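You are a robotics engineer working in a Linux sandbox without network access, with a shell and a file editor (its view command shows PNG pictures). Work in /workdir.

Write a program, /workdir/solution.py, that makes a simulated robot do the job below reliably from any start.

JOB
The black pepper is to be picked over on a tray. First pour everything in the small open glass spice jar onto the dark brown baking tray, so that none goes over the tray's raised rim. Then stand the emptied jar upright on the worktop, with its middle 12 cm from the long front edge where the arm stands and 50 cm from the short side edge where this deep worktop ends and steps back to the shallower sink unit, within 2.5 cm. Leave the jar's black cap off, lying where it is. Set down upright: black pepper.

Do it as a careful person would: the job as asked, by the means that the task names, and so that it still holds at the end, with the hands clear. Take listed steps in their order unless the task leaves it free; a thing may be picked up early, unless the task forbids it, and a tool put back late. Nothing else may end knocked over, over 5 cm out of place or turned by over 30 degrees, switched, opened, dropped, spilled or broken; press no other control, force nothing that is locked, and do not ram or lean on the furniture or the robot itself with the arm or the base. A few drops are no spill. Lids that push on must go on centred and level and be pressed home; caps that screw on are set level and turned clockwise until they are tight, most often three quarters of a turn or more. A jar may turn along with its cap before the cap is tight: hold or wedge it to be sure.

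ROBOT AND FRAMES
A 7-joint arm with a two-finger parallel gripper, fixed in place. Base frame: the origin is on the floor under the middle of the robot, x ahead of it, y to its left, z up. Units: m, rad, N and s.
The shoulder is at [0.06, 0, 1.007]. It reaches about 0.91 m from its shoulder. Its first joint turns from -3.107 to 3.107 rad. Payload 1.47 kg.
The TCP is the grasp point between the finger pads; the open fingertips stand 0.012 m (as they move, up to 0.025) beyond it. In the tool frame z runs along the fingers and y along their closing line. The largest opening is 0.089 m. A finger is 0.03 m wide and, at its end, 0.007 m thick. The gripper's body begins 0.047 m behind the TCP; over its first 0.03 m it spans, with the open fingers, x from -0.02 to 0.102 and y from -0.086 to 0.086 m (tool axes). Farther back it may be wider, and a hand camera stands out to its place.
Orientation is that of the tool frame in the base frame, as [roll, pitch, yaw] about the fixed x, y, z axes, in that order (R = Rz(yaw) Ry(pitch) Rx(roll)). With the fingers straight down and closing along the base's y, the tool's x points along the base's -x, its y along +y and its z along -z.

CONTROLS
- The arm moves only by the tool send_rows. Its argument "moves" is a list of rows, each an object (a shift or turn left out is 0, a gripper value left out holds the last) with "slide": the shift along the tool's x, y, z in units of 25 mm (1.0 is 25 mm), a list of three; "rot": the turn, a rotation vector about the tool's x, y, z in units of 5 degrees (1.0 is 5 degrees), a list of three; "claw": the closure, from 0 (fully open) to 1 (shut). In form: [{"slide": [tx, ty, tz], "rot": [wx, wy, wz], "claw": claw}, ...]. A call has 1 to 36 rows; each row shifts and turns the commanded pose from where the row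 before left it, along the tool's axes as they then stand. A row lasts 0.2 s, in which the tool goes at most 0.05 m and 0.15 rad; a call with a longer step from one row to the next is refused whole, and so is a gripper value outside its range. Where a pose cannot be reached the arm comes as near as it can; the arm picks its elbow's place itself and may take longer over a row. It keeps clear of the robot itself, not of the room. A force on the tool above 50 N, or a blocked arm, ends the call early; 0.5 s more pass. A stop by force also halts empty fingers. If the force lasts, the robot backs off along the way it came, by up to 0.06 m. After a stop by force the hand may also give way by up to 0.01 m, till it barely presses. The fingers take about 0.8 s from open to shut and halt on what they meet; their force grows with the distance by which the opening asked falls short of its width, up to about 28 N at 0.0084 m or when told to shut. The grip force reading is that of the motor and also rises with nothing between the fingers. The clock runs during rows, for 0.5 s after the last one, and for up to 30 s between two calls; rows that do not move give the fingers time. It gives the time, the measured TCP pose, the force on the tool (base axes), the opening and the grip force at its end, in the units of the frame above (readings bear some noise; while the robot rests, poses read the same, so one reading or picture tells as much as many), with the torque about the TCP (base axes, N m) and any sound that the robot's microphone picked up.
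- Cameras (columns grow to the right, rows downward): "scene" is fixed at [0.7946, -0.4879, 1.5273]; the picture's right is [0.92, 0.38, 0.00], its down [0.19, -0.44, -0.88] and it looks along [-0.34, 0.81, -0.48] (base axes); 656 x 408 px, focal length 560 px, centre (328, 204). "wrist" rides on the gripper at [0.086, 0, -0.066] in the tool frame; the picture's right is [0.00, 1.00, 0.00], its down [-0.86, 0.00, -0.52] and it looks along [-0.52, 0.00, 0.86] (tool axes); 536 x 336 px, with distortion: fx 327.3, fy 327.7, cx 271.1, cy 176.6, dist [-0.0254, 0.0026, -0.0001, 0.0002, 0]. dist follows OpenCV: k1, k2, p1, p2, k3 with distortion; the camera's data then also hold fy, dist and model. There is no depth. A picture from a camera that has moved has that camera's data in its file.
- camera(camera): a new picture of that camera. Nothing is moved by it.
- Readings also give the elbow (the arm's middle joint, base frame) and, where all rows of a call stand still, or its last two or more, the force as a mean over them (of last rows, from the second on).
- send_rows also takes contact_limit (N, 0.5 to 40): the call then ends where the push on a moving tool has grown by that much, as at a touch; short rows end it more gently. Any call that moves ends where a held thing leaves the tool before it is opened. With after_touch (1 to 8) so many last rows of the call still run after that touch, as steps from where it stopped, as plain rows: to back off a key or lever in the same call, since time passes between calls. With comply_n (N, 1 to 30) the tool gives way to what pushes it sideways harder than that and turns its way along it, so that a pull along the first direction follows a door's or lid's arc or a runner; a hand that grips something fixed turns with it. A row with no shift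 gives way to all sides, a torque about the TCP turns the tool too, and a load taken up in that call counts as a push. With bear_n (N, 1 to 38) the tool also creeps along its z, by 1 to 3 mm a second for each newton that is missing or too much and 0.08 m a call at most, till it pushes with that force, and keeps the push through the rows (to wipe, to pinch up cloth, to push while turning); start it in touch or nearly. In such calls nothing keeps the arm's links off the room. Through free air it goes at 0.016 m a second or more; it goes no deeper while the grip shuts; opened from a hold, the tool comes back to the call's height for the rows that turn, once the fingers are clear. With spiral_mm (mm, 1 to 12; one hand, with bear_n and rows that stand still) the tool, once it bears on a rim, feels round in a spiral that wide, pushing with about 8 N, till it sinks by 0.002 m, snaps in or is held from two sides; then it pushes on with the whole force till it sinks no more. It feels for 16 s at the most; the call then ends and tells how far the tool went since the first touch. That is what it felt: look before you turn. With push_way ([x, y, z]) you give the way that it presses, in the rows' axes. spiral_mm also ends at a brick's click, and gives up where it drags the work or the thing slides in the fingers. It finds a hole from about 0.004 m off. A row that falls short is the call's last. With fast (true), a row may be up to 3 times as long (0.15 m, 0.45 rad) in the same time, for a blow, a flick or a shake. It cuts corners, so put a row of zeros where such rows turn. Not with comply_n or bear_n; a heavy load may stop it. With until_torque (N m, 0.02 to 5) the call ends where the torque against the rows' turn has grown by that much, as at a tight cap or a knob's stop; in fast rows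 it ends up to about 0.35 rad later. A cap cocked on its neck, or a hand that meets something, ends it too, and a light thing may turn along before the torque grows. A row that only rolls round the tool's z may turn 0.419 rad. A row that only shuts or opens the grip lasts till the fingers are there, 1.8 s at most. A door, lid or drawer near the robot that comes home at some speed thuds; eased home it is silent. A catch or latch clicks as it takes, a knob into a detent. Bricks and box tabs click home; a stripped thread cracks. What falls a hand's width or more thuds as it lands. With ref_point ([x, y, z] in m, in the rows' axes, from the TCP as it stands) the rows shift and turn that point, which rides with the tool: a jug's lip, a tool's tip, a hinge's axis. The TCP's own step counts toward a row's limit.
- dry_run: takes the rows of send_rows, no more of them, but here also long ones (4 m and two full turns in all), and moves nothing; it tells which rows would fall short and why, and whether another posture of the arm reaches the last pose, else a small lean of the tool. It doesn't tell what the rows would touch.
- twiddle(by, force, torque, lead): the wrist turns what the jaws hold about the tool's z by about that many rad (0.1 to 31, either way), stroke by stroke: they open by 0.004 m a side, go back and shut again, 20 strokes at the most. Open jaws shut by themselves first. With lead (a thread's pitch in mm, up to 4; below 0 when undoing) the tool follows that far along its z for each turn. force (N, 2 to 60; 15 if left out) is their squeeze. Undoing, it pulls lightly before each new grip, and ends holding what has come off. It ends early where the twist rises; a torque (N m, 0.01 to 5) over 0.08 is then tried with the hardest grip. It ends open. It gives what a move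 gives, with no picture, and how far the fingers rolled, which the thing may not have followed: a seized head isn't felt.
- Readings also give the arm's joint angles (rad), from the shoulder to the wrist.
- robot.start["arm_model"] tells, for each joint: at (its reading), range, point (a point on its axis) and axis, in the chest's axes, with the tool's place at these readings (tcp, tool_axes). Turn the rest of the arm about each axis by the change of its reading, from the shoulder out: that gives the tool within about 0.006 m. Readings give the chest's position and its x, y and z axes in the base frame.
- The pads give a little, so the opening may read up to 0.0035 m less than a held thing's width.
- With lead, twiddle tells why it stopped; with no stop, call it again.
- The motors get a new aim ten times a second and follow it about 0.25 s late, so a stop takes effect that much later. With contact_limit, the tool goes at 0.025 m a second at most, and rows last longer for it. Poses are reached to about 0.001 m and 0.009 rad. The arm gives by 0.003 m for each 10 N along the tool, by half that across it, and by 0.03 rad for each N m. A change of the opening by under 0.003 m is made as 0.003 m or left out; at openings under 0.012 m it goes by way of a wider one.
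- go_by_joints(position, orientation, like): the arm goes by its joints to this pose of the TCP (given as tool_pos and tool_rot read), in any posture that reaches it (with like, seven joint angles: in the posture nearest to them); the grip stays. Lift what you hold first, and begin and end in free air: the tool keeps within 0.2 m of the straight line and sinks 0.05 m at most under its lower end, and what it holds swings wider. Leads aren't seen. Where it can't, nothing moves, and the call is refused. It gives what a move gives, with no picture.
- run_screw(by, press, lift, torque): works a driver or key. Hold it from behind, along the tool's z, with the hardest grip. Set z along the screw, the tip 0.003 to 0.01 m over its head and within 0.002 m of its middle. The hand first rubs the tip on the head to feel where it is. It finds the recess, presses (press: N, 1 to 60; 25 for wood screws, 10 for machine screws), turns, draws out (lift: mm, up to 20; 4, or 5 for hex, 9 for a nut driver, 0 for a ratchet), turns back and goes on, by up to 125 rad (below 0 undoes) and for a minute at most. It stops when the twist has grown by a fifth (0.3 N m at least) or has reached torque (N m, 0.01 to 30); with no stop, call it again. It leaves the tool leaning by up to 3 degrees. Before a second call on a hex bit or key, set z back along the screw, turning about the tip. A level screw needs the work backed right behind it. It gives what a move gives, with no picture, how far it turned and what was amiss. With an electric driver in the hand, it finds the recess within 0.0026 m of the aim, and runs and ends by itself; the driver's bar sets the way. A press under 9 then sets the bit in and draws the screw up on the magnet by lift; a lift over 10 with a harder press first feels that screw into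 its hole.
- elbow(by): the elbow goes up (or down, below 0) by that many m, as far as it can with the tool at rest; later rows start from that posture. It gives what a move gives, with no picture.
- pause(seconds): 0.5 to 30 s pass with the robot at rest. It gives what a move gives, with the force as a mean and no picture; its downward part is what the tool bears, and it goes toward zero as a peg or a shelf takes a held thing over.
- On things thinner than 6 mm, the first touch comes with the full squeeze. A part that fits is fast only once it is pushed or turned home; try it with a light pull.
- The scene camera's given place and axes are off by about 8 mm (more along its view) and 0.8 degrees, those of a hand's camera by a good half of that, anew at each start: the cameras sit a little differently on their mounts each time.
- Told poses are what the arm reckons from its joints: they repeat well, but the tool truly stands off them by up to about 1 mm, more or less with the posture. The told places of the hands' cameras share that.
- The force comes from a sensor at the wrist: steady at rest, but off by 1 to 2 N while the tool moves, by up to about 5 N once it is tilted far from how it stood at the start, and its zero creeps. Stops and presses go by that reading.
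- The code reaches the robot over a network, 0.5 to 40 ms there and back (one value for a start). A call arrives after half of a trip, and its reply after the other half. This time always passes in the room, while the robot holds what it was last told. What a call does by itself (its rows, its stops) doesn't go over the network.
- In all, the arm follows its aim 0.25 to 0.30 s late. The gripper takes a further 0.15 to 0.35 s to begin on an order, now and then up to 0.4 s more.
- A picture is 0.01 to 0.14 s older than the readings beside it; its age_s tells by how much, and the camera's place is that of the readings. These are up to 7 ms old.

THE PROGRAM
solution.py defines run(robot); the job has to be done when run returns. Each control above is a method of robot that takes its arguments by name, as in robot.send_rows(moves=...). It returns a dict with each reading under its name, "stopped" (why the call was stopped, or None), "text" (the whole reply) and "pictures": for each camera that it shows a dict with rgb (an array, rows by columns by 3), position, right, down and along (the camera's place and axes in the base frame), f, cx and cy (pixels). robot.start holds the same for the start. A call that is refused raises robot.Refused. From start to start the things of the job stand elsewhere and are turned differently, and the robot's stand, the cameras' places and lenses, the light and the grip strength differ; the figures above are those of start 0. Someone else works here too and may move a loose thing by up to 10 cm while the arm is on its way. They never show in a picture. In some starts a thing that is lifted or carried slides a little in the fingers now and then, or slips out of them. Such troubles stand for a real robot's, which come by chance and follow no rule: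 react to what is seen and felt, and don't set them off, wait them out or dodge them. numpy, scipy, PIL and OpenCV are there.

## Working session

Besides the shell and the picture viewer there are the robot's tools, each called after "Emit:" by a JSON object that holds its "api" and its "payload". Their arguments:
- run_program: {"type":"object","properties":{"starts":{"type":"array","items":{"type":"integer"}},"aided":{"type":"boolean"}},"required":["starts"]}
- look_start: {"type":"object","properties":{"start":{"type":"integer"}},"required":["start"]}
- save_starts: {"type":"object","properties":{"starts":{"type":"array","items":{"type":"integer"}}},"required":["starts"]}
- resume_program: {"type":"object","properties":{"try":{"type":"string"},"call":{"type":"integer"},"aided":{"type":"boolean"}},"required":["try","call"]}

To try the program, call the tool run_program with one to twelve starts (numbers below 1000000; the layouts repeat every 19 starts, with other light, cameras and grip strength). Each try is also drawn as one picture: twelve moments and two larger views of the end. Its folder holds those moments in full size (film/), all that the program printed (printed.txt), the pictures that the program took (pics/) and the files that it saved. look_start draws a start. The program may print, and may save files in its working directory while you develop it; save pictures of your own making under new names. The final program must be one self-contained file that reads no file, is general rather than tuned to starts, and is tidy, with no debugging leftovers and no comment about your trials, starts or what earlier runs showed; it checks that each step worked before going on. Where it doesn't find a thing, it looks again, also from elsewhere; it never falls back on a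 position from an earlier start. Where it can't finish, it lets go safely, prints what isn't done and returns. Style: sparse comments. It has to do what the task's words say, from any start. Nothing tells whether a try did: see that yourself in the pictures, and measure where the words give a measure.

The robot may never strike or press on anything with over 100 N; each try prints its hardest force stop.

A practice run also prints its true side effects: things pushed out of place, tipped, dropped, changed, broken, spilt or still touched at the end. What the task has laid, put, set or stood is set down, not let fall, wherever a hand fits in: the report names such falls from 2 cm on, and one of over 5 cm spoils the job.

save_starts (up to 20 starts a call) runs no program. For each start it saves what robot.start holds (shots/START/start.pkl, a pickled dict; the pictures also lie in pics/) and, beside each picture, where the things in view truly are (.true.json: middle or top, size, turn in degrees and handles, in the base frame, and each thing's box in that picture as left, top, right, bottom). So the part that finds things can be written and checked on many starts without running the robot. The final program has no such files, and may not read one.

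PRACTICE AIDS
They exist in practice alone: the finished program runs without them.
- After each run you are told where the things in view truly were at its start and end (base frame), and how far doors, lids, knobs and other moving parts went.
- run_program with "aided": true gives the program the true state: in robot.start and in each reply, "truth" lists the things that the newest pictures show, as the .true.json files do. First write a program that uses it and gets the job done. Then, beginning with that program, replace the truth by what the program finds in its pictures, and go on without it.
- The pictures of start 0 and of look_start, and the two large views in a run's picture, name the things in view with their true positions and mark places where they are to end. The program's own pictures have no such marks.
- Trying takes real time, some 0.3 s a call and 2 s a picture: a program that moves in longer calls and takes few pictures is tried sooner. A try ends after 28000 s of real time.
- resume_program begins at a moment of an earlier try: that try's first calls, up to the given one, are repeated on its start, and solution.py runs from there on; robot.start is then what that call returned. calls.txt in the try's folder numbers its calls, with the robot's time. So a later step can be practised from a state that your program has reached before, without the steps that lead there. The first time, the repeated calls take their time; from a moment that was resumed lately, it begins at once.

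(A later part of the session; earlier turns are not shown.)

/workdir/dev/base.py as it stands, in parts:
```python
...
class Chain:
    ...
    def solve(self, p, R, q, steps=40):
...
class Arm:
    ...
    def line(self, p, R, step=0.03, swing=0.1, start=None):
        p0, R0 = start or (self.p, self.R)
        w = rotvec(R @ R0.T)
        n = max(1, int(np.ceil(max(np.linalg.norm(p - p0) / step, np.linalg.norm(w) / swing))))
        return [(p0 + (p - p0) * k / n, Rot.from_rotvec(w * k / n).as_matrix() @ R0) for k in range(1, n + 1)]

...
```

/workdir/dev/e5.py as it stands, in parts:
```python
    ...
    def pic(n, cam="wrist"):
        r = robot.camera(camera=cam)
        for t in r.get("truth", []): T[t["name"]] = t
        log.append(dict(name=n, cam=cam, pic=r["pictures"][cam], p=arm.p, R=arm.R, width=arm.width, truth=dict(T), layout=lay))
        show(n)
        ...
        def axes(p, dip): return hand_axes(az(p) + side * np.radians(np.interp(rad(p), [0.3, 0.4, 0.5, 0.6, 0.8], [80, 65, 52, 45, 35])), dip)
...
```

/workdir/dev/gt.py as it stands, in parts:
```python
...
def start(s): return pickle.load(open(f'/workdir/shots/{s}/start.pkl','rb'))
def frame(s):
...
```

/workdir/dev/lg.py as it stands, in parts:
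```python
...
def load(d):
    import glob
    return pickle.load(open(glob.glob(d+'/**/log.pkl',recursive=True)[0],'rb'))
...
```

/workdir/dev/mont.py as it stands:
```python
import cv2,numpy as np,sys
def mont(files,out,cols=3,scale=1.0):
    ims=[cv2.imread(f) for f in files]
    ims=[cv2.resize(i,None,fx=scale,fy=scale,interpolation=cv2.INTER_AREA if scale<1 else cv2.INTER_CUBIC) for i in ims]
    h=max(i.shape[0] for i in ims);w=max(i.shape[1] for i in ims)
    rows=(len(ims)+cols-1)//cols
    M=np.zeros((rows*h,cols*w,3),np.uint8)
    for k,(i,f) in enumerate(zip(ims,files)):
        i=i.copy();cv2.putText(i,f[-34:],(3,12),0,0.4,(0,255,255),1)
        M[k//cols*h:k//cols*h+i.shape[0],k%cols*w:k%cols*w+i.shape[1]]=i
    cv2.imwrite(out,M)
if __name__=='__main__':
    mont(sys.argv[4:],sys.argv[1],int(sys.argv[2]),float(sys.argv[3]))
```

Emit:
{"api": "run_program", "payload": {"starts": [49,50,51,52,53,54,55,56,57], "aided": true}}

```text
start 49: the program ran to its end; ended at 71 s after 52 calls; force stops 0; side effects: spice tipped; picture: runs/010_start49/film.png
truly, at the start (base frame, m): black pepper jar middle [0.374, -0.368, 0.96], turned 156.0 degrees; baking tray middle [0.523, -0.549, 0.922], turned -135.0 degrees; front ledge top [-0.184, -0.806, 0.91], turned -135.0 degrees; lid middle [0.481, -0.155, 0.919], turned -135.0 degrees
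truly, at the end (base frame, m): black pepper jar middle [0.412, -0.521, 0.936], turned 94.0 degrees; baking tray middle [0.523, -0.549, 0.922], turned -135.0 degrees; front ledge top [-0.184, -0.806, 0.91], turned -135.0 degrees; wooden spoon middle [0.644, -0.389, 0.918], turned -43.0 degrees; lid middle [0.481, -0.155, 0.919], turned -135.0 degrees

start 50: the program ran to its end; ended at 77 s after 52 calls; force stops 0; side effects: none; picture: runs/010_start50/film.png
truly, at the start (base frame, m): black pepper jar middle [0.379, 0.263, 0.96], turned -144.0 degrees; baking tray middle [0.693, 0.449, 0.922], turned -37.0 degrees; lid middle [0.297, 0.481, 0.919], turned -45.0 degrees
truly, at the end (base frame, m): black pepper jar middle [0.688, 0.473, 0.966], turned -175.0 degrees; baking tray middle [0.693, 0.449, 0.922], turned -37.0 degrees; wooden spoon middle [0.53, 0.644, 0.918], turned 47.0 degrees; lid middle [0.297, 0.481, 0.919], turned -45.0 degrees
truly, parts that move: top pan unit pan drawer slides from 0 (shut) to 475 (open) mm: 0 at the start, 0 to 0 on the way, 0 at the end

start 51: the program ran to its end; ended at 77 s after 52 calls; force stops 0; side effects: spice tipped; picture: runs/010_start51/film.png
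truly, at the start (base frame, m): black pepper jar middle [0.267, -0.437, 0.96], turned 90.0 degrees; baking tray middle [0.676, -0.184, 0.922], turned -69.0 degrees; front ledge top [0.39, -0.8, 0.91], turned -90.0 degrees
truly, at the end (base frame, m): black pepper jar middle [0.693, -0.11, 0.936], turned 156.0 degrees; baking tray middle [0.676, -0.184, 0.922], turned -69.0 degrees; front ledge top [0.39, -0.8, 0.91], turned -90.0 degrees; wooden spoon middle [0.68, 0.08, 0.918], turned 2.0 degrees; lid middle [0.4, 0.13, 0.919], turned -90.0 degrees; cereal bowl middle [0.68, 0.24, 0.944], turned -90.0 degrees
truly, parts that move: oven mode dial turns from 0 (shut) to 270 (open) degrees: 0 at the start, 0 to 0 on the way, 0 at the end

start 52: the program ran to its end; ended at 74 s after 52 calls; force stops 0; side effects: none; picture: runs/010_start52/film.png
truly, at the start (base frame, m): black pepper jar middle [0.198, 0.389, 0.96], turned -10.0 degrees; baking tray middle [0.547, 0.504, 0.922], turned -49.0 degrees; front ledge top [0.735, -0.113, 0.91], turned -45.0 degrees; lid middle [0.085, 0.552, 0.919], turned -45.0 degrees
truly, at the end (base frame, m): black pepper jar middle [0.545, 0.452, 0.966], turned -54.0 degrees; baking tray middle [0.547, 0.504, 0.922], turned -49.0 degrees; bag of grated cheese middle [0.71, 0.679, 0.921]
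truly, parts that move: top pan unit pan drawer slides from 0 (shut) to 475 (open) mm: 0 at the start, 0 to 0 on the way, 0 at the end; middle pan unit pan drawer slides from 0 (shut) to 475 (open) mm: 0 at the start, 0 to 0 on the way, 0 at the end

start 53: the program ran to its end; ended at 75 s after 52 calls; force stops 0; side effects: none; picture: runs/010_start53/film.png
truly, at the start (base frame, m): black pepper jar middle [0.396, 0.2, 0.96], turned -68.0 degrees; baking tray middle [0.661, 0.393, 0.922], turned -136.0 degrees; lid middle [0.261, 0.446, 0.919], turned -45.0 degrees
truly, at the end (base frame, m): black pepper jar middle [0.641, 0.408, 0.968], turned -88.0 degrees; baking tray middle [0.661, 0.393, 0.922], turned -136.0 degrees; top pan unit pan drawer middle [0.445, 0.39, 0.784], slid to 0.0 (shut 0.0, open 0.475); wooden spoon middle [0.495, 0.608, 0.918], turned 47.0 degrees; lid middle [0.261, 0.446, 0.919], turned -45.0 degrees
truly, parts that move: top pan unit pan drawer slides from 0 (shut) to 475 (open) mm: 0 at the start, 0 to 0 on the way, 0 at the end; oven mode dial turns from 0 (shut) to 270 (open) degrees: 0 at the start, 0 to 0 on the way, 0 at the end

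start 54: the program ran to its end; ended at 77 s after 52 calls; force stops 0; side effects: none; picture: runs/010_start54/film.png
truly, at the start (base frame, m): black pepper jar middle [0.665, 0.156, 0.96], turned 144.0 degrees; baking tray middle [0.69, 0.523, 0.922], turned -45.0 degrees; front ledge top [0.948, -0.184, 0.91], turned -45.0 degrees
truly, at the end (base frame, m): black pepper jar middle [0.676, 0.525, 0.964], turned 161.0 degrees; baking tray middle [0.69, 0.523, 0.922], turned -45.0 degrees; front ledge top [0.948, -0.184, 0.91], turned -45.0 degrees; wooden spoon middle [0.53, 0.643, 0.918], turned 47.0 degrees; bag of grated cheese middle [0.922, 0.608, 0.921]; lid middle [0.297, 0.481, 0.919], turned -45.0 degrees
truly, parts that move: top pan unit pan drawer slides from 0 (shut) to 475 (open) mm: 0 at the start, 0 to 0 on the way, 0 at the end

start 55: the program ran to its end; ended at 72 s after 52 calls; force stops 0; side effects: spice tipped; picture: runs/010_start55/film.png
truly, at the start (base frame, m): black pepper jar middle [0.416, 0.212, 0.96], turned -2.0 degrees; baking tray middle [0.766, 0.355, 0.922], turned 136.0 degrees; lid middle [0.297, 0.41, 0.919], turned -45.0 degrees
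truly, at the end (base frame, m): black pepper jar middle [0.737, 0.431, 0.936], turned -8.0 degrees; baking tray middle [0.766, 0.355, 0.922], turned 136.0 degrees; wooden spoon middle [0.53, 0.573, 0.918], turned 47.0 degrees; top pan unit pan drawer middle [0.48, 0.355, 0.784], slid to 0.0 (shut 0.0, open 0.475)
truly, parts that move: top pan unit pan drawer slides from 0 (shut) to 475 (open) mm: 0 at the start, 0 to 0 on the way, 0 at the end; middle pan unit pan drawer slides from 0 (shut) to 475 (open) mm: 0 at the start, 0 to 0 on the way, 0 at the end

start 56: the program ran to its end; ended at 43 s after 36 calls; force stops 0; side effects: none; picture: runs/010_start56/film.png
truly, at the start (base frame, m): black pepper jar middle [0.546, 0.043, 0.96], turned 35.0 degrees; baking tray middle [0.709, 0.414, 0.922], turned -136.0 degrees; lid middle [0.297, 0.41, 0.919], turned -45.0 degrees
truly, at the end (base frame, m): black pepper jar middle [0.545, 0.044, 0.96], turned 43.0 degrees; baking tray middle [0.709, 0.414, 0.922], turned -136.0 degrees; wooden spoon middle [0.53, 0.573, 0.918], turned 47.0 degrees; bag of grated cheese middle [0.922, 0.538, 0.921]; cereal bowl middle [0.417, 0.686, 0.944], turned -45.0 degrees; lid middle [0.297, 0.41, 0.919], turned -45.0 degrees; pepper mill middle [1.046, 0.558, 1.0], turned -45.0 degrees; stock pot middle [0.686, 0.87, 1.006], turned -35.0 degrees; stock pot lid middle [0.686, 0.87, 1.124], turned -35.0 degrees; fusilli box middle [0.94, 0.771, 1.005], turned -40.0 degrees
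truly, parts that move: top pan unit pan drawer slides from 0 (shut) to 475 (open) mm: 0 at the start, 0 to 0 on the way, 0 at the end
lift 37.0 stopped in row 7: the held thing left the tool; the commanded pose is now the measured one [0.545 0.043 1.036] [-0.384 -0.14   0.068  2.325  1.347  1.162 -2.089] [-0.5, 0.0, -0.6] 0.026 jar [0.545, 0.044, 0.96] 0 tray [0.709, 0.414, 0.922]

start 57: the program ran to its end; ended at 76 s after 52 calls; force stops 0; side effects: none; picture: runs/010_start57/film.png
truly, at the start (base frame, m): black pepper jar middle [0.655, 0.091, 0.96], turned -33.0 degrees; baking tray middle [0.655, 0.417, 0.922], turned -45.0 degrees; lid middle [0.262, 0.375, 0.919], turned -45.0 degrees; cereal bowl middle [0.382, 0.651, 0.944], turned -45.0 degrees; wooden spoon middle [0.495, 0.537, 0.918], turned 47.0 degrees
truly, at the end (base frame, m): black pepper jar middle [0.585, 0.43, 0.964], turned 5.0 degrees; baking tray middle [0.655, 0.417, 0.922], turned -45.0 degrees; wooden spoon middle [0.495, 0.537, 0.918], turned 47.0 degrees; top pan unit pan drawer middle [0.445, 0.319, 0.784], slid to 0.0 (shut 0.0, open 0.475); lid middle [0.262, 0.375, 0.919], turned -45.0 degrees; bag of grated cheese middle [0.887, 0.502, 0.921]; cereal bowl middle [0.382, 0.651, 0.944], turned -45.0 degrees
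truly, parts that move: top pan unit pan drawer slides from 0 (shut) to 475 (open) mm: 0 at the start, 0 to 0 on the way, 0 at the end
```

```bash
cd /workdir; cat > dev/data.py <<'E'
import glob,pickle,numpy as np,sys
sys.path.insert(0,'/workdir/dev')
import gt
def runs(pats=('009_*','010_*')):
    for p in pats:
        for d in sorted(glob.glob('/workdir/runs/'+p)):
            try: L=pickle.load(open(d+'/log.pkl','rb'))
            except Exception: continue
            if len(L)<5: continue
            s=int(d.split('start')[1])
            yield s,{e['name']:e for e in L},gt.frame(s)
E
cat > dev/vis.py <<'E'
import numpy as np
import cv2
from base import *


class View:
    """A picture with its camera model; the fingers are masked out."""

    def __init__(self, pic, holding=False):
        rgb = np.asarray(pic["rgb"], np.float32)
        self.h, self.w = rgb.shape[:2]
        self.at = np.array(pic["position"], float)
        self.axes = np.array([pic["right"], pic["down"], pic["along"]], float)
        self.f = np.array([pic["f"], pic.get("fy", pic["f"])])
        self.c = np.array([pic["cx"], pic["cy"]])
        self.k = pic.get("dist", (0.0, 0.0))[:2]
        self.rgb = rgb
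        self.light = np.log(rgb.mean(2) + 6)
        self.warm = np.log(rgb[..., 0] + 6) - np.log(rgb[..., 2] + 6)
        self.free = np.ones((self.h, self.w), np.float32)
        if "dist" in pic:
            for y in (-1, 1):
                box = [(x, y * (0.0445 + t), z) for x in (-0.018, 0.018) for t in (-0.003, 0.016) for z in (0.016, -0.03)]
                self.hide(box)
            if holding:
                self.hide([(x, y, z) for x, y, z in [(0.066, -0.022, -0.008), (0.066, 0.022, -0.008), (0.0, 0.045, 0.03), (0.0, -0.045, 0.03), (0.04, 0.04, -0.04), (0.04, -0.04, -0.04)]])

    def hide(self, tool_points):
        cam = (np.array(tool_points) - CAMERA_AT) @ CAMERA_AXES.T
        px = cam[:, :2] / cam[:, 2:] * self.f + self.c
        cv2.fillConvexPoly(self.free, cv2.convexHull(px.astype(np.int32)), 0)

    def pixels(self, P):
        cam = (np.asarray(P) - self.at) @ self.axes.T
        depth = cam[..., 2:]
        n = cam[..., :2] / np.maximum(depth, 1e-3)
        r2 = np.minimum((n * n).sum(-1, keepdims=True), 4.0)
        px = n * (1 + self.k[0] * r2 + self.k[1] * r2 * r2) * self.f + self.c
        return np.where(depth > 1e-3, px, -1e4).astype(np.float32)

    def read(self, image, px):
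        flat = px.reshape(-1, 2)
        n = len(flat)
        grid = np.zeros((-(-n // 1024) * 1024, 2), np.float32)
        grid[:n] = flat
        out = cv2.remap(image, grid.reshape(-1, 1024, 2), None, cv2.INTER_LINEAR, borderMode=cv2.BORDER_CONSTANT)
        return out.reshape((-1,) + image.shape[2:])[:n].reshape(px.shape[:-1] + image.shape[2:])

    def sees(self, px):
        return self.read(self.free, px) > 0.99


CAMERA_AT = np.array([0.086, 0.0, -0.066])
CAMERA_AXES = np.array([[0, 1, 0], [-0.856, 0, -0.517], [-0.517, 0, 0.856]])


def blur(image, sigma):
    return cv2.GaussianBlur(image, (0, 0), sigma)


def plane_grid(origin, a, b, along_a, along_b):
    return origin + along_a[None, :, None] * a + along_b[:, None, None] * b


def speckle(view):
    return np.clip(blur(view.light, 0.8) - blur(view.light, 2.5), -0.12, 0.12)


def stone_map(pair, grid):
    """Where both views show the same fine, two-way texture in the grid's plane (0..1), and where that could be seen."""
    seen, grads = True, []
    for view in pair:
        px = view.pixels(grid)
        seen = seen & view.sees(px) & (view.read(blur(view.rgb.min(2), 2), px) < 235)
        grads.append(np.gradient(view.read(speckle(view), px)))
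    (ay, ax), (by, bx) = grads
    w = seen.astype(np.float32)
    xx, yy, xy = blur(w * ax * bx, 3), blur(w * ay * by, 3), blur(w * (ax * by + ay * bx) / 2, 3)
    energy = blur(w * (ax * ax + ay * ay + bx * bx + by * by) / 4, 3)
    weakest = (xx + yy) / 2 - np.hypot((xx - yy) / 2, xy)
    return np.clip(weakest / (energy + 4e-6), 0, 1), seen
E
cat > dev/t1.py <<'E'
import sys;sys.path.insert(0,'/workdir/dev')
from vis import *
import data
rows=[]
for s,L,(c,u,v) in data.runs():
    if s not in map(int,sys.argv[1:]): continue
    g=plane_grid(np.r_[c,0.91],np.r_[u,0],np.r_[v,0],np.arange(-0.2,1.2,0.002),np.arange(0.55,-0.2,-0.002))
    r=[]
    for n in 'ABCD':
        pair=[View(L[n+k]['pic']) for k in '12']
        m,seen=stone_map(pair,g)
        im=cv2.cvtColor((m*255).astype(np.uint8),cv2.COLOR_GRAY2BGR);im[~seen]=(60,0,0)
        cv2.line(im,(100,275),(700,275),(0,0,255));cv2.line(im,(100,275),(100,140),(0,0,255))
        r.append(cv2.resize(im,None,fx=0.7,fy=0.7,interpolation=cv2.INTER_AREA))
    rows.append(np.hstack(r))
cv2.imwrite('/workdir/dev/a.png',np.vstack(rows))
E
python3 dev/t1.py 39 41 45 48 54 56
```

```text
(no output)
```

View /workdir/dev/a.png

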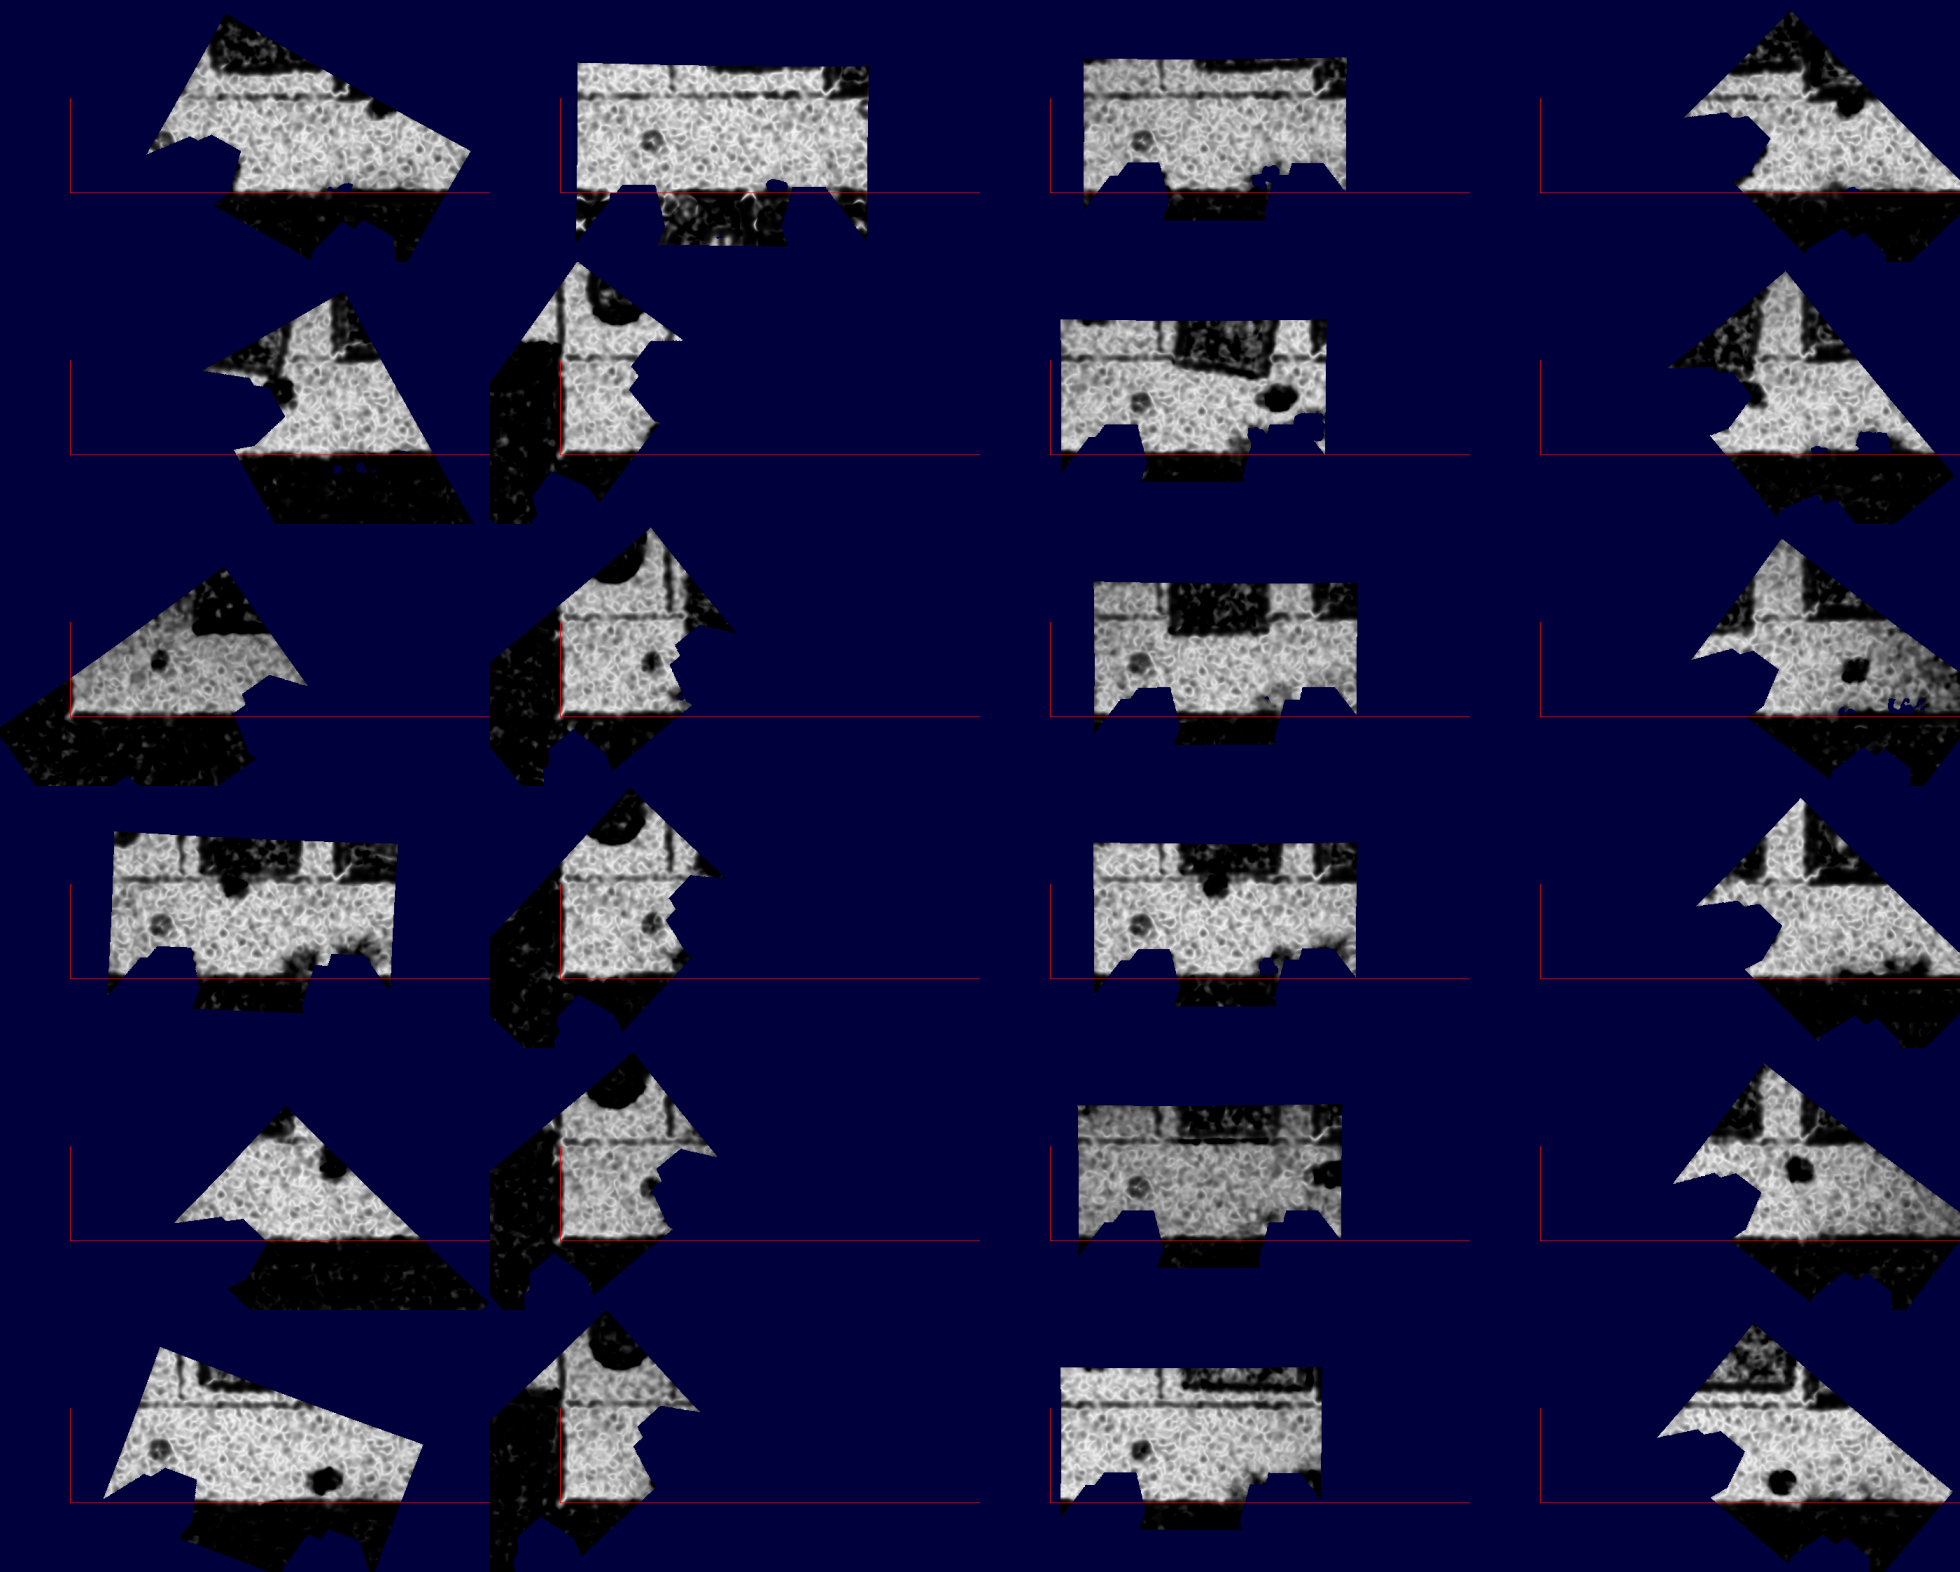

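```bash
cd /workdir; cat > dev/t2.py <<'E'
import sys;sys.path.insert(0,'/workdir/dev')
from vis import *
import data,gt
np.set_printoptions(precision=3,suppress=True,linewidth=200)
for s,L,(c,u,v) in data.runs():
    ur=(np.array([.06,0])-c)@u
    out=[]
    for n,(du,dv) in dict(B1=(-.36,.08),C1=(0,.12),D1=(.33,.08),T1=(.1,.2)).items():
        want=c+(ur+du)*u+dv*v;got=L[n]['pic']['position']
        if np.linalg.norm(want-got[:2])>0.01: out.append((n,want,got,L[n]['p']))
    if out: print(s,out)
E
python3 dev/t2.py; cat runs/009_start39/calls.txt | head -12; python3 dev/mont.py dev/a.png 3 1 runs/009_start39/film/0[0-2]*.png shots/8/pics/000_scene.png shots/15/pics/000_scene.png shots/9/pics/000_scene.png
```

```text
39 [('B1', array([-0.3 ,  0.33]), array([0.078, 0.343, 1.409]), array([0.078, 0.303, 1.307]))]
1 3.1 s go_by_joints
2 3.1 s camera
3 4.2 s send_rows
4 4.3 s camera
5 6.0 s send_rows
6 6.0 s camera
7 6.8 s send_rows
8 6.8 s camera
9 8.7 s send_rows
10 8.7 s camera
11 9.9 s send_rows
12 9.9 s camera
```

View /workdir/dev/a.png

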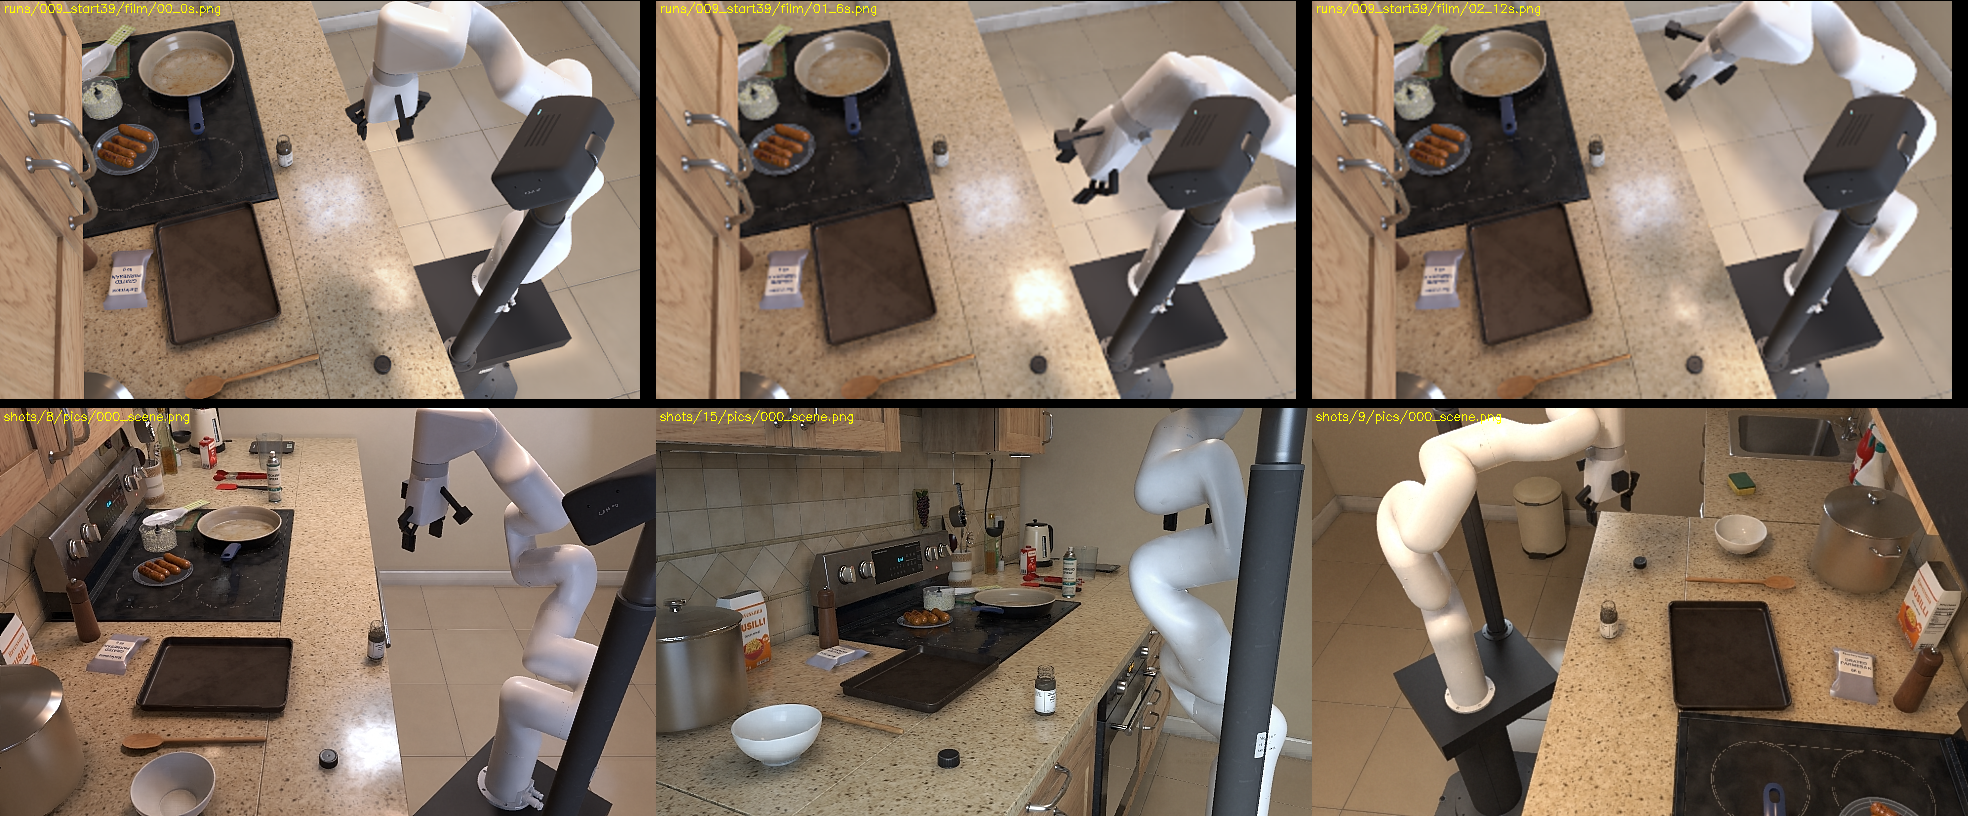

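```bash
cd /workdir; python3 - <<'E'
import sys;sys.path.insert(0,'dev')
import gt,data,numpy as np
np.set_printoptions(precision=3,suppress=True)
R={s:L for s,L,_ in data.runs()}
def ray(p,x,y):
    r=p['along']+(x-p['cx'])/p['f']*p['right']+(y-p['cy'])/p['f']*p['down'];return p['position'],r/np.linalg.norm(r)
def tri(*rs):
    A=sum(np.eye(3)-np.outer(d,d) for o,d in rs);b=sum((np.eye(3)-np.outer(d,d))@o for o,d in rs);x=np.linalg.solve(A,b)
    return x,[round(float(np.linalg.norm(np.cross(x-o,d))),3) for o,d in rs]
a=R[39]['start']['pic'];b=gt.start(8)['pictures']['scene'];c=gt.start(9)['pictures']['scene'];d=gt.start(15)['pictures']['scene']
print(a['position'],b['position'])
k=1.025
print('collar',tri(ray(a,545*k,218*k),ray(b,637,192),ray(d,1275-656,465-408)))
print('head',tri(ray(a,555*k,150*k),ray(b,615,95)))
print('head front low',tri(ray(a,494*k,180*k),ray(b,563,95)))
print('foot',tri(ray(a,462*k,352*k),ray(c,185,222)))
E
```

```text
[-0.463  0.617  2.12 ] [-0.248  0.899  1.796]
collar (array([-0.111,  0.175,  1.411]), [0.007, 0.013, 0.009])
head (array([-0.046,  0.16 ,  1.506]), [0.014, 0.014])
head front low (array([-0.054,  0.28 ,  1.526]), [0.042, 0.042])
foot (array([-0.108,  0.164,  0.75 ]), [0.01, 0.01])
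```

```bash
cd /workdir && ls . dev runs && cat dev/base.py && cat dev/vis.py
```

```text
.:
dev
pics
runs
shots
solution.py
start0

dev:
a.png
b.png
base.py
c.png
data.py
e1.py
e2.py
e3.py
e4.py
e5.py
gt.py
k1.py
k2.py
lg.py
mont.py
t1.py
t2.py
tab.py
table.py
vis.py

runs:
002_start1
003_start2
004_start5
005_start0
006_start16
006_start3
007_start20
007_start21
007_start23
007_start24
007_start25
007_start26
007_start27
007_start28
008_start16
008_start25
008_start29
008_start30
008_start31
008_start32
008_start33
008_start34
008_start35
008_start36
008_start37
008_start38
009_start39
009_start40
009_start41
009_start42
009_start43
009_start44
009_start45
009_start46
009_start47
009_start48
010_start49
010_start50
010_start51
010_start52
010_start53
010_start54
010_start55
010_start56
010_start57
import numpy as np
import cv2
from scipy.spatial.transform import Rotation as Rot

UP = np.array([0.0, 0.0, 1.0])


def turn(axis, angle):
    x, y, z = axis
    K = np.array([[0, -z, y], [z, 0, -x], [-y, x, 0]])
    return np.eye(3) + np.sin(angle) * K + (1 - np.cos(angle)) * K @ K


def rotvec(R):
    return Rot.from_matrix(R).as_rotvec()


def heading(angle):
    return np.array([np.cos(angle), np.sin(angle), 0.0])


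def hand_axes(azimuth, dip):
    """Tool axes with the fingers toward azimuth, dip below level, camera on top."""
    z = np.cos(dip) * heading(azimuth) - np.sin(dip) * UP
    x = np.sin(dip) * heading(azimuth) + np.cos(dip) * UP
    return np.column_stack([x, np.cross(z, x), z])


class Chain:
    def __init__(self, start):
        m = start["arm_model"]
        origin, C = np.array(start["chest position"]), np.array(start["chest axes"]).T
        self.at = np.array(m["at"])
        self.low, self.high = np.array(m["range"]).T
        self.points = np.array(m["point"]) @ C.T + origin
        axes = np.array(m["axis"]) @ C.T
        self.axes = axes / np.linalg.norm(axes, axis=1)[:, None]
        self.tcp = C @ np.array(m["tcp"]) + origin
        self.R = Rot.from_matrix(C @ np.array(m["tool_axes"]).T).as_matrix()
        self.shoulder = self.points[1]

    def forward(self, q):
        R, t = np.eye(3), np.zeros(3)
        points, axes = np.zeros((7, 3)), np.zeros((7, 3))
        for i in range(7):
            points[i], axes[i] = R @ self.points[i] + t, R @ self.axes[i]
            R = R @ turn(self.axes[i], q[i] - self.at[i])
            t = points[i] - R @ self.points[i]
        return R @ self.tcp + t, R @ self.R, points, axes

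    def solve(self, p, R, q, steps=40):
        q = np.array(q, float)
        for _ in range(steps):
            P, A, points, axes = self.forward(q)
            err = np.r_[p - P, 0.3 * rotvec(R @ A.T)]
            if np.linalg.norm(err) < 5e-4:
                return q
            J = np.vstack([np.cross(axes, P - points).T, 0.3 * axes.T])
            dq = J.T @ np.linalg.solve(J @ J.T + 1e-4 * np.eye(6), err)
            q = np.clip(q + dq * min(1.0, 0.4 / np.abs(dq).max()), self.low + 0.03, self.high - 0.03)
        return None


class Arm:
    def __init__(self, robot):
        self.robot = robot
        self.chain = Chain(robot.start)
        self.note(robot.start)

    def note(self, reply):
        self.last = reply
        self.p = np.array(reply["tool_pos"])
        self.R = Rot.from_euler("xyz", reply["tool_rot"]).as_matrix()
        self.q = np.array(reply["joint angles"])
        self.width = reply["width"]
        return reply

    def rows(self, poses):
        p, R, rows = self.p, self.R, []
        for P, A in poses:
            rows.append({"slide": (R.T @ (P - p) / 0.025).tolist(), "rot": (np.degrees(rotvec(R.T @ A)) / 5).tolist()})
            p, R = P, A
        return rows

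    def line(self, p, R, step=0.03, swing=0.1, start=None):
        p0, R0 = start or (self.p, self.R)
        w = rotvec(R @ R0.T)
        n = max(1, int(np.ceil(max(np.linalg.norm(p - p0) / step, np.linalg.norm(w) / swing))))
        return [(p0 + (p - p0) * k / n, Rot.from_rotvec(w * k / n).as_matrix() @ R0) for k in range(1, n + 1)]

    def follow(self, poses, **kw):
        for i in range(0, len(poses), 36):
            r = self.note(self.robot.send_rows(moves=self.rows(poses[i:i + 36]), **kw))
            if r["stopped"]:
                break
        return r

    def move(self, p, R=None, step=0.03, swing=0.1, **kw):
        return self.follow(self.line(np.array(p), self.R if R is None else R, step, swing), **kw)

    def claw(self, c):
        return self.note(self.robot.send_rows(moves=[{"claw": c}]))

    def joints(self, p, R, like):
        return self.note(self.robot.go_by_joints(position=list(map(float, p)), orientation=Rot.from_matrix(R).as_euler("xyz").tolist(), like=list(map(float, like))))
import numpy as np
import cv2
from base import *


class View:
    """A picture with its camera model; the fingers are masked out."""

    def __init__(self, pic, holding=False):
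        rgb = np.asarray(pic["rgb"], np.float32)
        self.h, self.w = rgb.shape[:2]
        self.at = np.array(pic["position"], float)
        self.axes = np.array([pic["right"], pic["down"], pic["along"]], float)
        self.f = np.array([pic["f"], pic.get("fy", pic["f"])])
        self.c = np.array([pic["cx"], pic["cy"]])
        self.k = pic.get("dist", (0.0, 0.0))[:2]
        self.rgb = rgb
        self.light = np.log(rgb.mean(2) + 6)
        self.warm = np.log(rgb[..., 0] + 6) - np.log(rgb[..., 2] + 6)
        self.free = np.ones((self.h, self.w), np.float32)
        if "dist" in pic:
            for y in (-1, 1):
                box = [(x, y * (0.0445 + t), z) for x in (-0.018, 0.018) for t in (-0.003, 0.016) for z in (0.016, -0.03)]
                self.hide(box)
            if holding:
                self.hide([(x, y, z) for x, y, z in [(0.066, -0.022, -0.008), (0.066, 0.022, -0.008), (0.0, 0.045, 0.03), (0.0, -0.045, 0.03), (0.04, 0.04, -0.04), (0.04, -0.04, -0.04)]])

    def hide(self, tool_points):
        cam = (np.array(tool_points) - CAMERA_AT) @ CAMERA_AXES.T
        px = cam[:, :2] / cam[:, 2:] * self.f + self.c
        cv2.fillConvexPoly(self.free, cv2.convexHull(px.astype(np.int32)), 0)

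    def pixels(self, P):
        cam = (np.asarray(P) - self.at) @ self.axes.T
        depth = cam[..., 2:]
        n = cam[..., :2] / np.maximum(depth, 1e-3)
        r2 = np.minimum((n * n).sum(-1, keepdims=True), 4.0)
        px = n * (1 + self.k[0] * r2 + self.k[1] * r2 * r2) * self.f + self.c
        return np.where(depth > 1e-3, px, -1e4).astype(np.float32)

    def read(self, image, px):
        flat = px.reshape(-1, 2)
        n = len(flat)
        grid = np.zeros((-(-n // 1024) * 1024, 2), np.float32)
        grid[:n] = flat
        out = cv2.remap(image, grid.reshape(-1, 1024, 2), None, cv2.INTER_LINEAR, borderMode=cv2.BORDER_CONSTANT)
        return out.reshape((-1,) + image.shape[2:])[:n].reshape(px.shape[:-1] + image.shape[2:])

    def sees(self, px):
        return self.read(self.free, px) > 0.99


CAMERA_AT = np.array([0.086, 0.0, -0.066])
CAMERA_AXES = np.array([[0, 1, 0], [-0.856, 0, -0.517], [-0.517, 0, 0.856]])


def blur(image, sigma):
    return cv2.GaussianBlur(image, (0, 0), sigma)


def plane_grid(origin, a, b, along_a, along_b):
    return origin + along_a[None, :, None] * a + along_b[:, None, None] * b


def speckle(view):
    return np.clip(blur(view.light, 0.8) - blur(view.light, 2.5), -0.12, 0.12)


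def stone_map(pair, grid):
    """Where both views show the same fine, two-way texture in the grid's plane (0..1), and where that could be seen."""
    seen, grads = True, []
    for view in pair:
        px = view.pixels(grid)
        seen = seen & view.sees(px) & (view.read(blur(view.rgb.min(2), 2), px) < 235)
        grads.append(np.gradient(view.read(speckle(view), px)))
    (ay, ax), (by, bx) = grads
    w = seen.astype(np.float32)
    xx, yy, xy = blur(w * ax * bx, 3), blur(w * ay * by, 3), blur(w * (ax * by + ay * bx) / 2, 3)
    energy = blur(w * (ax * ax + ay * ay + bx * bx + by * by) / 4, 3)
    weakest = (xx + yy) / 2 - np.hypot((xx - yy) / 2, xy)
    return np.clip(weakest / (energy + 4e-6), 0, 1), seen
```

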